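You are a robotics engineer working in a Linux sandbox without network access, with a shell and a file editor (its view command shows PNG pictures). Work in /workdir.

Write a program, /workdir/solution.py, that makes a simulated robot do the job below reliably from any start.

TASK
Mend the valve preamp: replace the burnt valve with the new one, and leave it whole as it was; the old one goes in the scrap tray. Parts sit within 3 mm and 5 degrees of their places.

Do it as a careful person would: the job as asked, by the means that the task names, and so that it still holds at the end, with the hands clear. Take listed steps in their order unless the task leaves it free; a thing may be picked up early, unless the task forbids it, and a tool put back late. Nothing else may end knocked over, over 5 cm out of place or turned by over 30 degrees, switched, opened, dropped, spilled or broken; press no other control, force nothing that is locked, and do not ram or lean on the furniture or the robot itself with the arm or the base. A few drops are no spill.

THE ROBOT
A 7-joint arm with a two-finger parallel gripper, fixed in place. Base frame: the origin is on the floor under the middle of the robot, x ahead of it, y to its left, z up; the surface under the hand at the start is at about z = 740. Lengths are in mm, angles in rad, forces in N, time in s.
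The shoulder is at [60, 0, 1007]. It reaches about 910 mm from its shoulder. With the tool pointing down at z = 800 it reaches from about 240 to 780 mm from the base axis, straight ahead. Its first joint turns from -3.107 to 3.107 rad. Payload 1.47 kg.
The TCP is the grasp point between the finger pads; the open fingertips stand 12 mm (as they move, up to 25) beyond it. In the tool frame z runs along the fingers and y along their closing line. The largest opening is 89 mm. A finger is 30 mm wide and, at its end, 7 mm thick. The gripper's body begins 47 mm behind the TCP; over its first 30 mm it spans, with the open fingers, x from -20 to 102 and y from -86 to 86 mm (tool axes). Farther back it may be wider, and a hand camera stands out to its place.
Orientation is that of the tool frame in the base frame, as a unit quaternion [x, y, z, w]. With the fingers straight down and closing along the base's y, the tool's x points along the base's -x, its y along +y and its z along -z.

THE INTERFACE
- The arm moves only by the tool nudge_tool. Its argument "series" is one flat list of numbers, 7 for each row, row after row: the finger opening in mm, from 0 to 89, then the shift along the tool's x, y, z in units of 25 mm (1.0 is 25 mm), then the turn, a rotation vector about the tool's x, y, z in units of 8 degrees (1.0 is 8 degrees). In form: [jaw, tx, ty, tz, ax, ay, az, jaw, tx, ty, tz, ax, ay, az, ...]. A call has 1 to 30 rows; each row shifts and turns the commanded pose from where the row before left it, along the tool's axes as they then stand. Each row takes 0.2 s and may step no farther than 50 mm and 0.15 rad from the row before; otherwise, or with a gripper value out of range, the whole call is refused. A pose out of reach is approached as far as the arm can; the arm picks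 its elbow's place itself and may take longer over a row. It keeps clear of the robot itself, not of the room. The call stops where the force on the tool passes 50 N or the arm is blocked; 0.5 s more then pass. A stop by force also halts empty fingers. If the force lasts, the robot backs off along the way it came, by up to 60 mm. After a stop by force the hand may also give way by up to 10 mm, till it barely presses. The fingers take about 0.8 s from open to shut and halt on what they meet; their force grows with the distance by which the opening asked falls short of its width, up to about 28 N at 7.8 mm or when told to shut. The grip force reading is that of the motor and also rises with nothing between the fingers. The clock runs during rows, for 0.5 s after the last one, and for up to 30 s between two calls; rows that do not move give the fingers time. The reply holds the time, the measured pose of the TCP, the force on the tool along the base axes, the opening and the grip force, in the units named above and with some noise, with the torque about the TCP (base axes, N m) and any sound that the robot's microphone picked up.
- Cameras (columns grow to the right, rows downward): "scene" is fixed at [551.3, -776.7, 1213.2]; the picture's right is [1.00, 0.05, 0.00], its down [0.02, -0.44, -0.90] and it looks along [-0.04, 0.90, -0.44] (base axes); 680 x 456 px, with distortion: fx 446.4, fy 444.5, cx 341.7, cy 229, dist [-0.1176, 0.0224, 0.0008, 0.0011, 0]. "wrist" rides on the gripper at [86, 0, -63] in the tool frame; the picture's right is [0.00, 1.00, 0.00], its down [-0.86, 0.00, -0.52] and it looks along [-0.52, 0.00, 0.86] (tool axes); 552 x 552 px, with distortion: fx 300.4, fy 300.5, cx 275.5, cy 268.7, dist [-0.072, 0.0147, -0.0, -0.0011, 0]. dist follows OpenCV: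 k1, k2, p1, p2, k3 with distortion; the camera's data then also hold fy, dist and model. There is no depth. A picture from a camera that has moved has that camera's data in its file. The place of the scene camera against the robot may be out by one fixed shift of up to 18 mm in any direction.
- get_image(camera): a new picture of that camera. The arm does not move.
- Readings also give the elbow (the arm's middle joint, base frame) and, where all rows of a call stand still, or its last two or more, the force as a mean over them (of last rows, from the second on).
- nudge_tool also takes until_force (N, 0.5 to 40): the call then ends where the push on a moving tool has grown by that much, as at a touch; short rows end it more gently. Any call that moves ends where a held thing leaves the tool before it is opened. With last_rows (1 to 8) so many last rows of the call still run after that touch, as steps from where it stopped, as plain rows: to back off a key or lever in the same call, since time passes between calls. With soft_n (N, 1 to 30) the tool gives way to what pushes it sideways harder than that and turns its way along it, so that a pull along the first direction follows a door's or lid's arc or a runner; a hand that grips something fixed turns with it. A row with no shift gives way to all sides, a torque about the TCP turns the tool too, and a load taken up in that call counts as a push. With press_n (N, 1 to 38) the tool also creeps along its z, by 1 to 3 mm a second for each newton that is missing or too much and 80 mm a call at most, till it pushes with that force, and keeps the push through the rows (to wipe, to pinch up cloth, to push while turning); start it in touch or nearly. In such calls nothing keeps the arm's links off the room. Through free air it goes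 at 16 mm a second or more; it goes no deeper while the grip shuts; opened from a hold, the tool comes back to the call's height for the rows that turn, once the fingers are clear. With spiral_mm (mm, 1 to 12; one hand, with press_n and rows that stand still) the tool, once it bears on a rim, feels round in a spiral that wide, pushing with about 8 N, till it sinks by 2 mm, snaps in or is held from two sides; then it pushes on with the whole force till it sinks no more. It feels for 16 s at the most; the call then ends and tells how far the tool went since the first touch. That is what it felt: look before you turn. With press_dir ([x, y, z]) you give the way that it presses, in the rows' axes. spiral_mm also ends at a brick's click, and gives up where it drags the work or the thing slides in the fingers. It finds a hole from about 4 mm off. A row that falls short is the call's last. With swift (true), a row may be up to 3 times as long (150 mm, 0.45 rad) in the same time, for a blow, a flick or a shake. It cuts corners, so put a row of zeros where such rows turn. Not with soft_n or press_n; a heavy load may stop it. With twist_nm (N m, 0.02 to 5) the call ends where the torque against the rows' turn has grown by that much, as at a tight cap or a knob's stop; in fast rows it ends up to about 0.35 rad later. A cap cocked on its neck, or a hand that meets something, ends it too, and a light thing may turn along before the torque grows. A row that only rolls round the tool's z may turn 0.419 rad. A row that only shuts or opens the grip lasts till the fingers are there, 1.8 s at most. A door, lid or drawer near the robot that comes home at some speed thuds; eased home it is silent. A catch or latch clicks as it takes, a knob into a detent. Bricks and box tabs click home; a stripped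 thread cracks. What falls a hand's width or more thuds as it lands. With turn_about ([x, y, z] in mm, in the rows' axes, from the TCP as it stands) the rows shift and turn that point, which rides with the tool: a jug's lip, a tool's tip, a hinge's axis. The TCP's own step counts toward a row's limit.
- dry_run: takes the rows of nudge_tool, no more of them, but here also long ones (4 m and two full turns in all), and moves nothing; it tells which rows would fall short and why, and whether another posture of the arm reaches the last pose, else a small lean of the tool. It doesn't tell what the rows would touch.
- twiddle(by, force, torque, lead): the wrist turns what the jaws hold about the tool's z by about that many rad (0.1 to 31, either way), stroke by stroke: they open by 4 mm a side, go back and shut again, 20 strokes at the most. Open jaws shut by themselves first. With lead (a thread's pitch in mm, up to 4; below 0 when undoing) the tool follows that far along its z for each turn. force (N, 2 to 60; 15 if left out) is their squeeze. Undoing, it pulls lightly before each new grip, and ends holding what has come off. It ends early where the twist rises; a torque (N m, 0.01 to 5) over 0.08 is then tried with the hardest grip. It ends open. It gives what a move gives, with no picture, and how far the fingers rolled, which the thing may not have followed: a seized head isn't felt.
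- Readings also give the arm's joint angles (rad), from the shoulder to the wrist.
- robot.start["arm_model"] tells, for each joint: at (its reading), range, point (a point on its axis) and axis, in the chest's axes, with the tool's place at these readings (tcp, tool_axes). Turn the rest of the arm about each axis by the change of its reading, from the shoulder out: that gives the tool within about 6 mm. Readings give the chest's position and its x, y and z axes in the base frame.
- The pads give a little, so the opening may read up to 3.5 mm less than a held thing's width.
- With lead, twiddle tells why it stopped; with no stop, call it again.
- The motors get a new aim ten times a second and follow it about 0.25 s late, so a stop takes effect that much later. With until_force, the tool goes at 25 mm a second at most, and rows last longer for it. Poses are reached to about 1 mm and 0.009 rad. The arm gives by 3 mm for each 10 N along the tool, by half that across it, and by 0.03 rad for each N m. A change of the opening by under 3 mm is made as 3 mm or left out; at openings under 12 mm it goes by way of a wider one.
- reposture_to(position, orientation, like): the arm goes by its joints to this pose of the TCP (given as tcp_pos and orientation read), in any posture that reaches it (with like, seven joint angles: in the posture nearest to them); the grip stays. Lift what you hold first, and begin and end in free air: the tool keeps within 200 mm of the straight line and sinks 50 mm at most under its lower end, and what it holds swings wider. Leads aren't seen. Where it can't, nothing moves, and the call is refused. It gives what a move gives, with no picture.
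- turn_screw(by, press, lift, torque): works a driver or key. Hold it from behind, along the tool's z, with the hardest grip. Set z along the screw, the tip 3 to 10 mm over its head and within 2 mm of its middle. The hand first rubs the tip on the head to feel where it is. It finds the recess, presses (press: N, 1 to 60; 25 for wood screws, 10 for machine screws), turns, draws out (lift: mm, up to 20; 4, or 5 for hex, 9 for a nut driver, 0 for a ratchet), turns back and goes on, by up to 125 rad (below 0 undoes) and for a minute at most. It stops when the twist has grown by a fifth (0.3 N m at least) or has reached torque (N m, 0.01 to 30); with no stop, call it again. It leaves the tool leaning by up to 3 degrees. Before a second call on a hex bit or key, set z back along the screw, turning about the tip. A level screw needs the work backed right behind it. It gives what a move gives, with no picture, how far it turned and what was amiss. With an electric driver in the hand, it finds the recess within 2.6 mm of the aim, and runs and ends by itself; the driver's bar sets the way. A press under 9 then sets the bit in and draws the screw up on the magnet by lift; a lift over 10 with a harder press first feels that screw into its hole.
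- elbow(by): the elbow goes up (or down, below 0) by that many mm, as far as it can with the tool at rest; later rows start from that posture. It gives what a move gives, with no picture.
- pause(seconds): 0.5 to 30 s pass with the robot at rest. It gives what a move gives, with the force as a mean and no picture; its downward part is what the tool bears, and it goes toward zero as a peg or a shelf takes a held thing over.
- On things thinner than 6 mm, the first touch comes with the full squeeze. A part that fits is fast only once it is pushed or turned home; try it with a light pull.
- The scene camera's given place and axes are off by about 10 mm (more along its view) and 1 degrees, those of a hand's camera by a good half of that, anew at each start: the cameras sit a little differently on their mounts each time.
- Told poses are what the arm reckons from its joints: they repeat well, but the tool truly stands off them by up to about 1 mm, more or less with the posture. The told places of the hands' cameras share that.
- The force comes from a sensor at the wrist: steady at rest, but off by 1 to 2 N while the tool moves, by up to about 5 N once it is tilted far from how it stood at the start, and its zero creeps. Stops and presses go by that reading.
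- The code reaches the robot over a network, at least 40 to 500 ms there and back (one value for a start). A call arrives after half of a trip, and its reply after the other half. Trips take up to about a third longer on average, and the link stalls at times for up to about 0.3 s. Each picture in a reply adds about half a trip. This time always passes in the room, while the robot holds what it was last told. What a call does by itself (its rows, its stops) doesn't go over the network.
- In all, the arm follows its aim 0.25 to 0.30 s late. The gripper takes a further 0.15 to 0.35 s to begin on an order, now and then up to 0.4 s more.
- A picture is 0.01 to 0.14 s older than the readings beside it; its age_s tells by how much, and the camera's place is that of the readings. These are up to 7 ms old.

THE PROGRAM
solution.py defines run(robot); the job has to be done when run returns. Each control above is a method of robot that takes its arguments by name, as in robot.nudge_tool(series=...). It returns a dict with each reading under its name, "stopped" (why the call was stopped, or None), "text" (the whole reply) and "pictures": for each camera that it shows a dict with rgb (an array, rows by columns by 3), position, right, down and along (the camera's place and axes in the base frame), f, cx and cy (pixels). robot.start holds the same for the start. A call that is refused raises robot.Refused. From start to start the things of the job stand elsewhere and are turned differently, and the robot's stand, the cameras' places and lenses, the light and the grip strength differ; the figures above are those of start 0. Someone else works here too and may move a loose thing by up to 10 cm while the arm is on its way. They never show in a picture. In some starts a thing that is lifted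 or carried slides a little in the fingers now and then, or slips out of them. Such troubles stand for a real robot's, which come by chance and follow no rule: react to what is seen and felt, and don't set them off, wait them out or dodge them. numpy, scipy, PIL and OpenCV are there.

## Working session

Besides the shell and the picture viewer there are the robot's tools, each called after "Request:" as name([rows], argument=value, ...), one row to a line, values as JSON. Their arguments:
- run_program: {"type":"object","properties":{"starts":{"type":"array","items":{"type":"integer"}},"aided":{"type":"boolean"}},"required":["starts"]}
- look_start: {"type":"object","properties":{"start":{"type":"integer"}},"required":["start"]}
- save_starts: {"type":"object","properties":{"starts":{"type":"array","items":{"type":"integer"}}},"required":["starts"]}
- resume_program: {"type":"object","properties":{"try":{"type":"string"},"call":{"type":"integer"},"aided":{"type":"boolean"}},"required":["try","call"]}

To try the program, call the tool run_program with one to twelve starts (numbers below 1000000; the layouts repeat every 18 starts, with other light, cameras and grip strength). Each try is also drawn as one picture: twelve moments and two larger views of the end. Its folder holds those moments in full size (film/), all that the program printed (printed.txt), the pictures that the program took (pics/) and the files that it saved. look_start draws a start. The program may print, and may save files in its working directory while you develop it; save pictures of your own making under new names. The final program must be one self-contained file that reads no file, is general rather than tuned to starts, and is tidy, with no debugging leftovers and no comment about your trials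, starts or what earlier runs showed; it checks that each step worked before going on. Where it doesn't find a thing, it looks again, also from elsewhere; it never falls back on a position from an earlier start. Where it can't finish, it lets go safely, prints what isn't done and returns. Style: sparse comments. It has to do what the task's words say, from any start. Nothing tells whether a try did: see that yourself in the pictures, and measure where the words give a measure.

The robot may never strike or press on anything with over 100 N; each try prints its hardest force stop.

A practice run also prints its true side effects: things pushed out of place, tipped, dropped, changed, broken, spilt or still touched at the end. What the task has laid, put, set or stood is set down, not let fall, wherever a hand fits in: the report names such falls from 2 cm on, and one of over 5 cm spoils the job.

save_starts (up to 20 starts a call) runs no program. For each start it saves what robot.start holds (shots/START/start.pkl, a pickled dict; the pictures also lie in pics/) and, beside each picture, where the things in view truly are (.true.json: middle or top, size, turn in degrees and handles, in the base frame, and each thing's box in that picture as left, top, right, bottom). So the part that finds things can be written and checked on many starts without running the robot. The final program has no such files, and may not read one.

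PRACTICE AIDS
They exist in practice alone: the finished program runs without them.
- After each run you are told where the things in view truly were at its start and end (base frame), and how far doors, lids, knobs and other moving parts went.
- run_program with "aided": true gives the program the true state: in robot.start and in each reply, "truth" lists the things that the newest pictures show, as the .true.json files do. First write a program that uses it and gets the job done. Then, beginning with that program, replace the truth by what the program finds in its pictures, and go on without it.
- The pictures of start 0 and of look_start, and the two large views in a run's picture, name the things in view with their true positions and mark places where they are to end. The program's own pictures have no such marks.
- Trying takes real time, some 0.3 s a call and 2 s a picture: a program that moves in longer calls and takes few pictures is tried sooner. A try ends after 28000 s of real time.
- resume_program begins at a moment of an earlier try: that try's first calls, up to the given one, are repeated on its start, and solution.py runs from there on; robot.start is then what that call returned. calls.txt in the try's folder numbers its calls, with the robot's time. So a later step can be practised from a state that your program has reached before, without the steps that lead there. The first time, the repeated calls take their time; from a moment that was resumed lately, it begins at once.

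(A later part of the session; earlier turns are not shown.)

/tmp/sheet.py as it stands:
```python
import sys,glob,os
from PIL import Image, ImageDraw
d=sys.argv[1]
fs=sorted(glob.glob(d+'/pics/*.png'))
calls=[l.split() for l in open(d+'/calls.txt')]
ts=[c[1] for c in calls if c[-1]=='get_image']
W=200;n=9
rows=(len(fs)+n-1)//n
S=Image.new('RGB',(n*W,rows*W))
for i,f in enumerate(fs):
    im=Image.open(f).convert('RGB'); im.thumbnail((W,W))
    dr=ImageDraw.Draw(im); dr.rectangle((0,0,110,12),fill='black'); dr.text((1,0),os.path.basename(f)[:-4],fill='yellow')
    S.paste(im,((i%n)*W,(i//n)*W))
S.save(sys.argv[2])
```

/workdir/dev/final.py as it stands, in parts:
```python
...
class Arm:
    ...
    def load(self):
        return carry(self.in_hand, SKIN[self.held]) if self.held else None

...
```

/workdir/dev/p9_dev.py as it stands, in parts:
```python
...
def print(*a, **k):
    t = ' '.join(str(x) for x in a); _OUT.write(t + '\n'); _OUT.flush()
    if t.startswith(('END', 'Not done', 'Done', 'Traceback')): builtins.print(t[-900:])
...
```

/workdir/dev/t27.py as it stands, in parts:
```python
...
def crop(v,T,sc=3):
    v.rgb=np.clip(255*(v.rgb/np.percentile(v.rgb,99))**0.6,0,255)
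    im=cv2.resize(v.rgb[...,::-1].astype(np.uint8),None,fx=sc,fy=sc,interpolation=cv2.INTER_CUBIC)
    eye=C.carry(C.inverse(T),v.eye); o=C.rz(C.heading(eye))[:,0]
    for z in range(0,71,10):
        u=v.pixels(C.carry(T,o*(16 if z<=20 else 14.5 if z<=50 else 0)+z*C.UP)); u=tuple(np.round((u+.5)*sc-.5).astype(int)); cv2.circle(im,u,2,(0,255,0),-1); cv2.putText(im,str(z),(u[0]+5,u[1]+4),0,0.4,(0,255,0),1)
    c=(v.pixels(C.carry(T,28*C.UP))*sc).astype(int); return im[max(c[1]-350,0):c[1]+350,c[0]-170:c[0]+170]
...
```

```bash
cd /workdir/runs; cat > /tmp/stripes.py <<'E'
import glob,json,os,numpy as np
from PIL import Image, ImageDraw
ds=sorted(glob.glob('045_start*')+glob.glob('046_start*'))
W=290
S=Image.new('RGB',(6*W,3*(W+130)))
for k,d in enumerate(ds):
    fs=sorted(glob.glob(d+'/pics/*_wrist.png'))
    idx=[int(os.path.basename(f)[:3]) for f in fs]
    best=None
    for i in range(1,len(fs)-1):
        c=json.load(open(fs[i][:-4]+'.json'))
        pitch=np.degrees(np.arcsin(-c['along'][2]))
        a=np.asarray(Image.open(fs[i]).convert('RGB')).astype(float)[180:330,150:400]
        red=((a[...,0]>1.45*a[...,1])&(a[...,2]>0.8*a[...,1])).mean()
        if idx[i]-idx[i-1]<=7 and idx[i+1]-idx[i]>=14 and pitch<62 and red>0.2: best=fs[i]
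    if not best: print(d,'none'); continue
    im=Image.open(best).convert('RGB').crop((175,70,375,360)).resize((W,W+130),Image.LANCZOS)
    im=Image.fromarray((255*(np.asarray(im)/255)**0.7).astype(np.uint8))
    dr=ImageDraw.Draw(im); dr.rectangle((0,0,130,12),fill='black'); dr.text((1,0),d[-5:]+' '+os.path.basename(best)[:3],fill='yellow')
    S.paste(im,((k%6)*W,(k//6)*(W+130)))
S.save('/tmp/stripes.png')
E
python3 /tmp/stripes.py
for s in 045_start50004 045_start50005 045_start50006 045_start50008 045_start50009 045_start50012 046_start50013 046_start50014 046_start50016 046_start50020; do echo "$s: $(ls $s/pics/*_wrist.png | sed 's/.*\///; s/_wrist.png//' | tr '\n' ' ')"; done
```

```text
045_start50004: 000 006 010 013 017 020 024 028 032 036 040 044 048 052 060 078 085 093 100 112 121 126 137 151 157 169 182 188 193 203 210 221 224 244 259 284 300 311 331 
045_start50005: 000 007 011 015 018 022 026 030 034 038 042 046 050 055 073 080 091 126 132 145 163 169 180 194 201 214 229 233 238 249 256 266 270 291 302 324 341 354 358 363 368 379 399 
045_start50006: 000 007 011 014 018 021 025 028 033 037 041 045 049 053 058 069 088 097 109 116 127 133 145 158 164 175 188 194 206 222 228 233 243 249 260 264 282 297 323 342 353 375 
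045_start50008: 000 007 011 014 018 022 025 029 033 037 041 045 049 056 071 078 090 096 109 123 129 140 150 155 167 180 184 190 203 210 216 221 239 250 270 281 297 307 327 
045_start50009: 000 007 011 014 018 021 025 029 032 036 040 044 050 062 081 087 100 107 119 125 137 146 153 165 183 189 202 217 221 227 237 244 255 259 280 292 309 327 339 362 
045_start50012: 000 009 012 016 020 023 027 032 036 040 044 048 052 057 072 079 090 114 120 132 145 151 162 180 186 205 218 222 228 243 249 260 264 284 294 323 341 360 370 389 
046_start50013: 000 006 009 013 016 020 023 027 032 036 040 044 048 051 059 073 080 092 098 110 128 134 145 158 163 174 188 192 198 209 215 224 228 246 257 283 299 309 332 
046_start50014: 000 007 010 014 017 021 025 029 032 037 041 045 051 069 077 084 090 103 114 120 133 142 149 161 176 181 184 187 191 196 206 213 219 224 242 253 280 297 308 320 
046_start50016: 000 006 009 013 016 020 024 028 031 035 038 043 048 067 086 092 105 112 123 129 140 151 157 169 182 188 201 219 224 230 245 251 258 262 281 293 317 328 347 357 376 
046_start50020: 000 006 010 013 017 020 024 027 033 037 041 045 051 055 062 076 091 099 111 118 127 133 144 163 169 181 198 206 218 232 237 242 253 259 270 275 296 307 333 353 364 387 
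```

View /tmp/stripes.png

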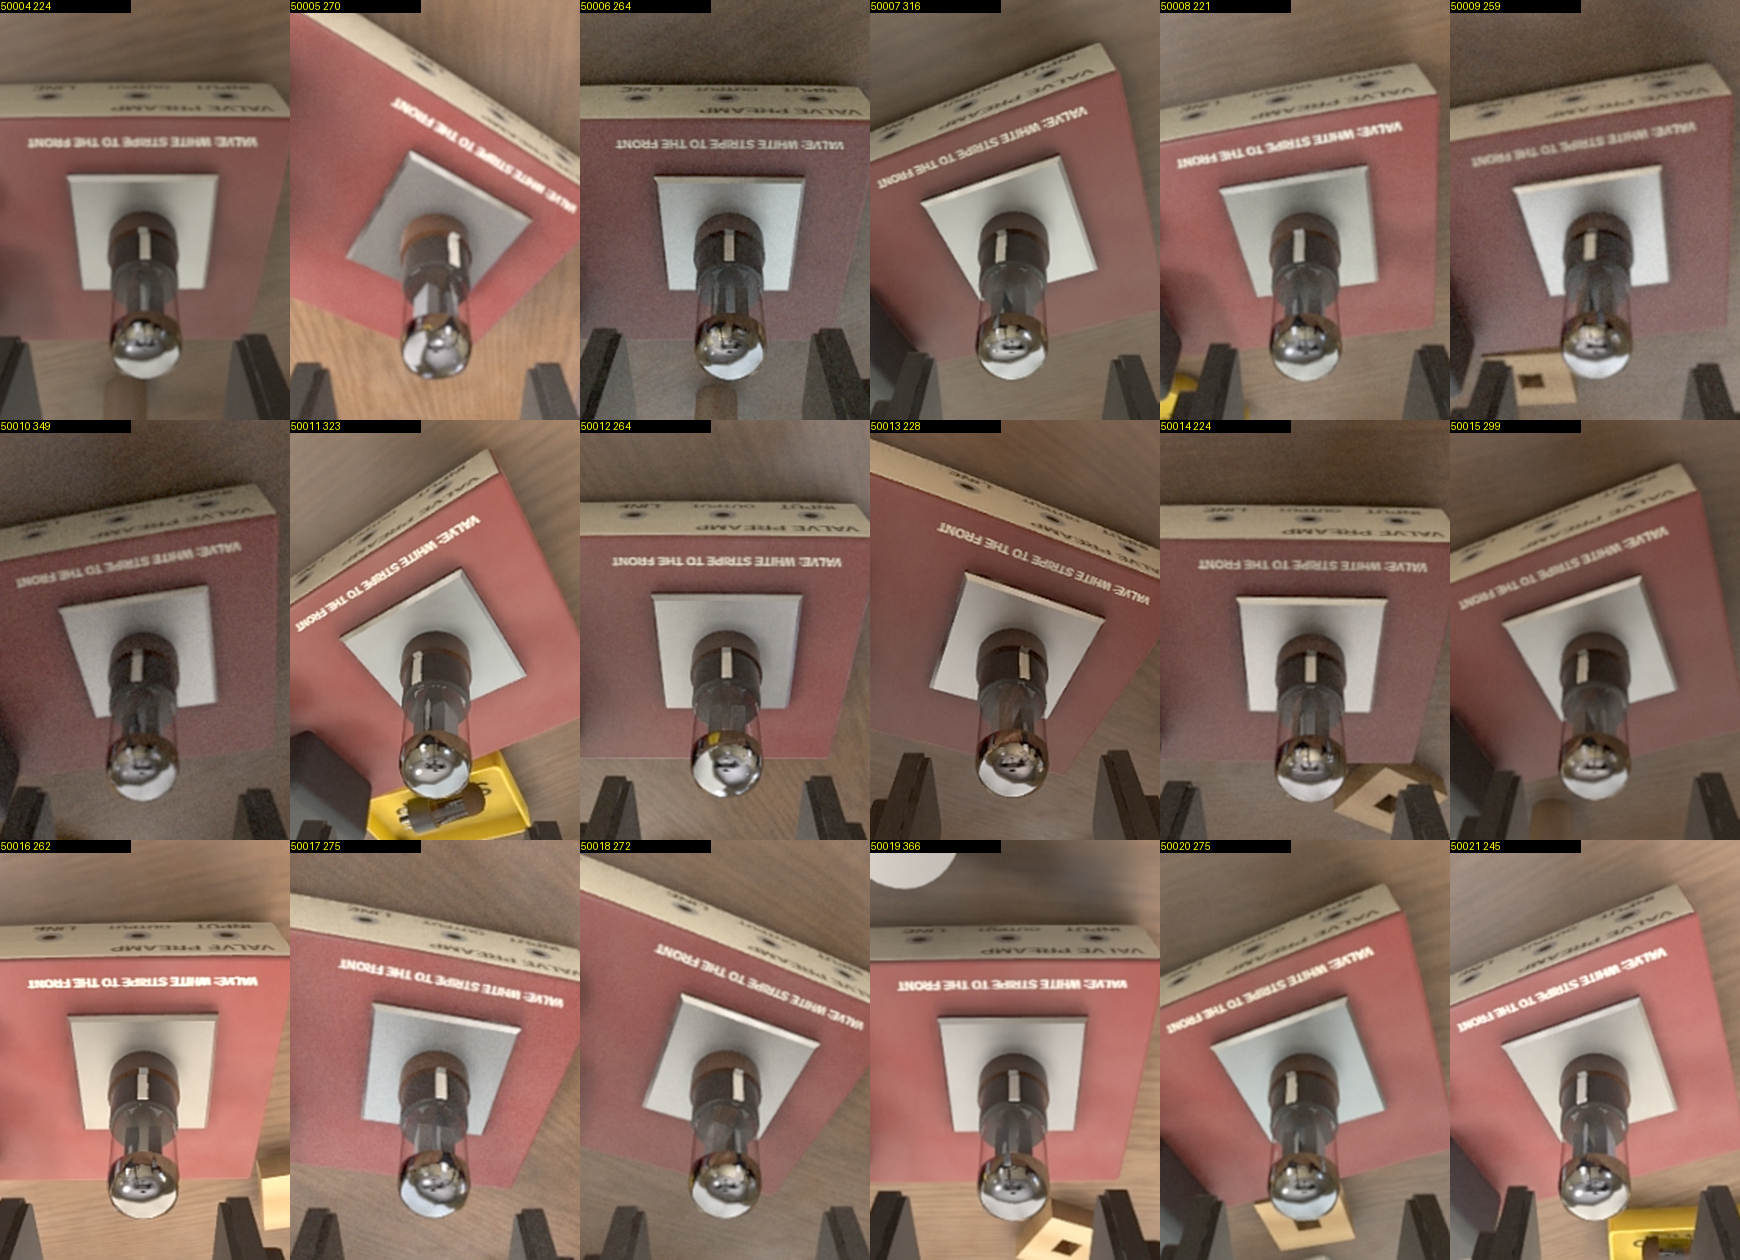

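```bash
cd /workdir/runs; python3 /tmp/sheet.py 045_start50005 /tmp/sheet_50005.png; cd ..; md5sum solution.py runs/045_start50004/solution.py runs/046_start50021/solution.py; grep -n "open(\|pickle\|truth\|np.load\|imwrite\|print(" solution.py
```

```text
f8375b141b77ce668cab06cd1c1ea2fb  solution.py
f8375b141b77ce668cab06cd1c1ea2fb  runs/045_start50004/solution.py
f8375b141b77ce668cab06cd1c1ea2fb  runs/046_start50021/solution.py
1658:        print(f"Not done: {'; '.join(job.undone())} ({trouble}).")
```

View /tmp/sheet_50005.png

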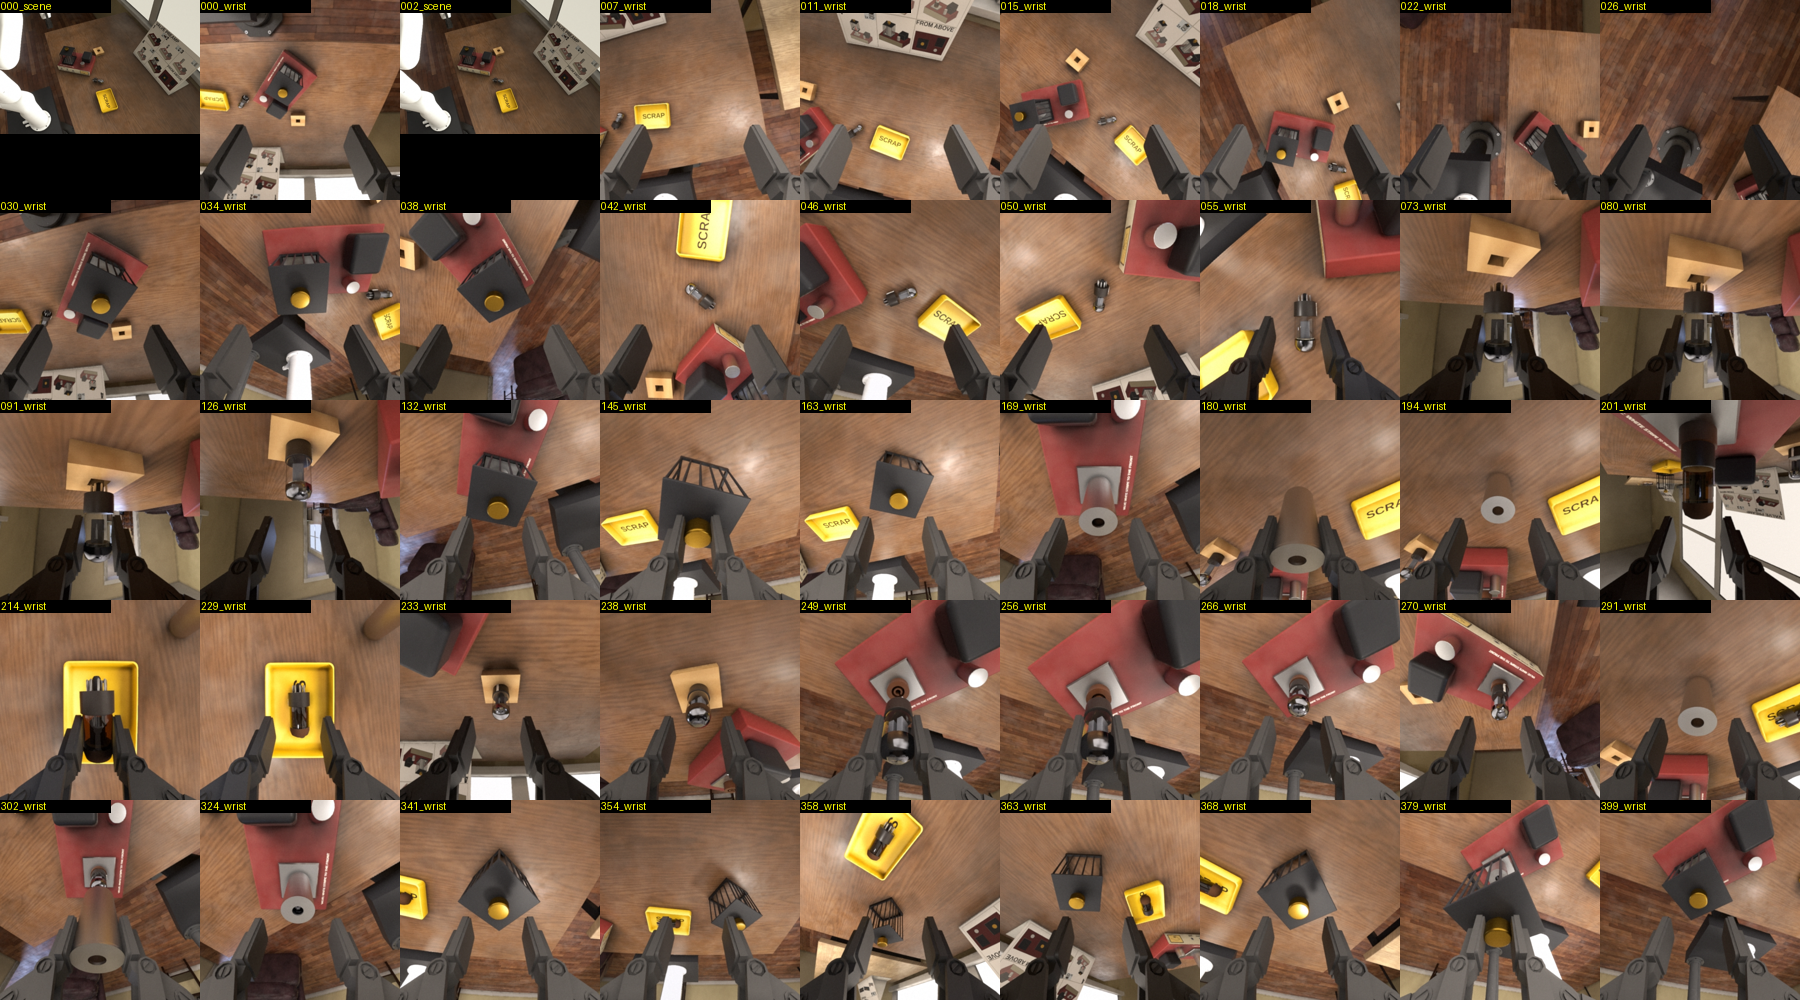

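View /tmp/sheet_50020.png

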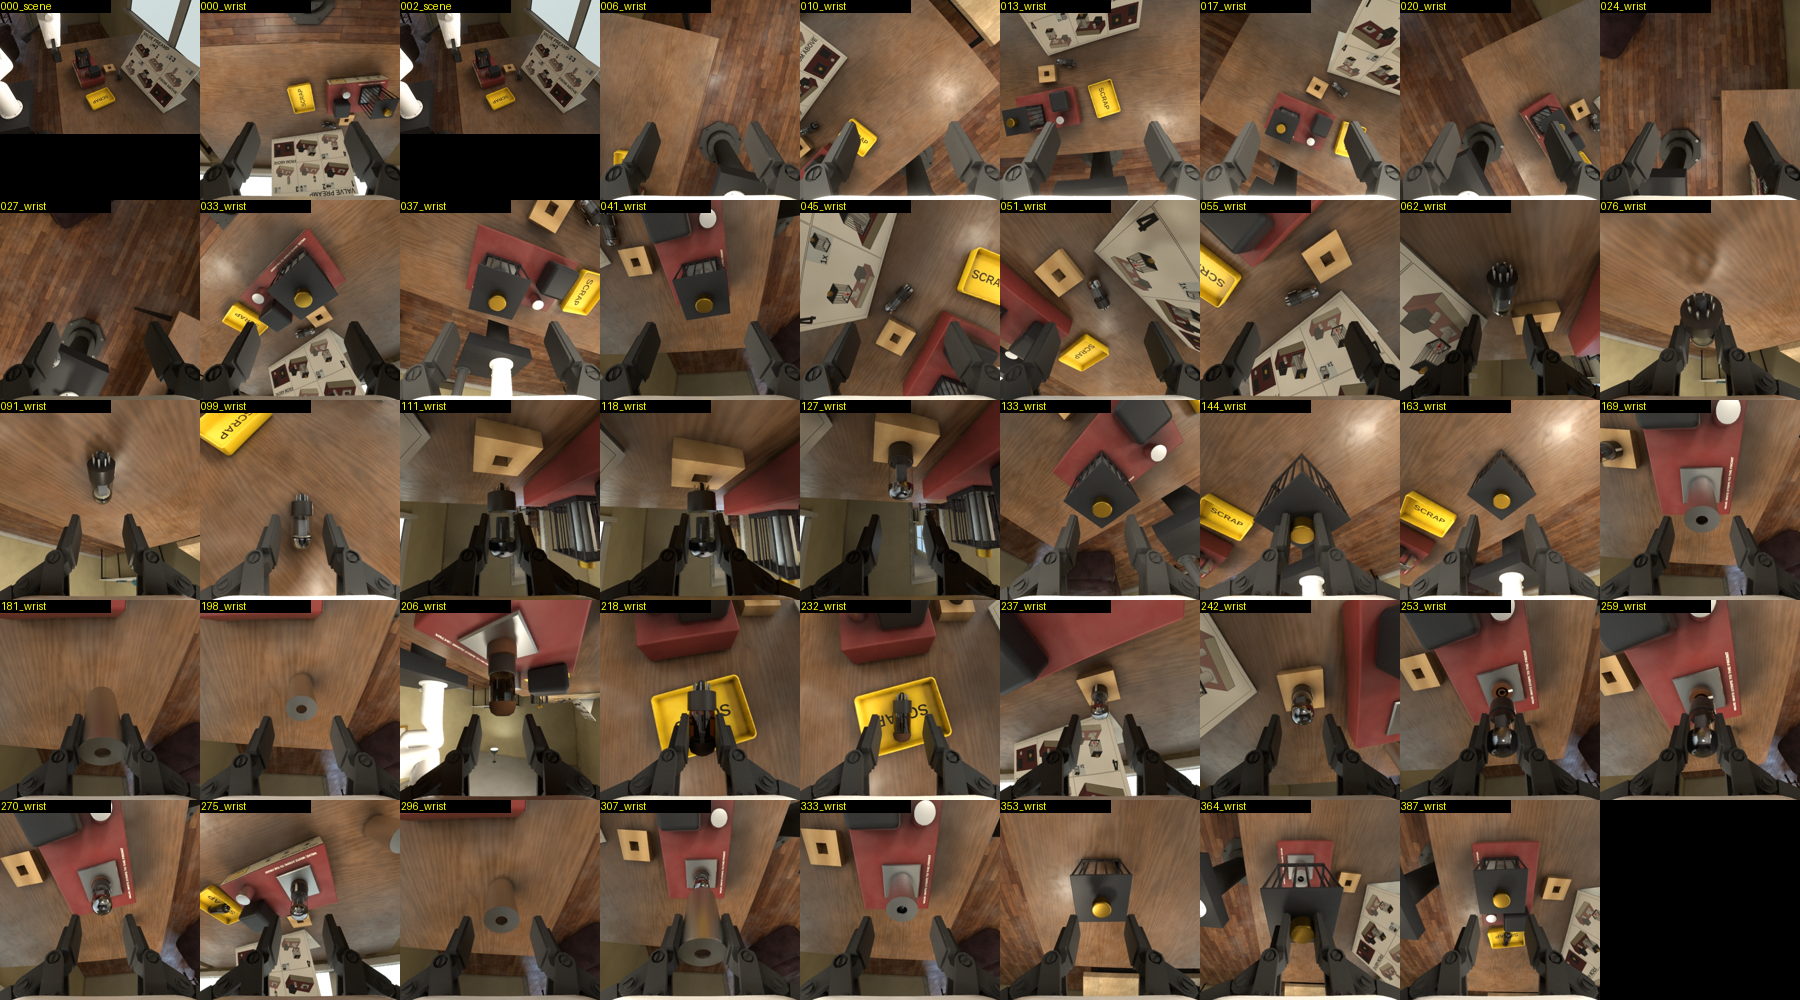

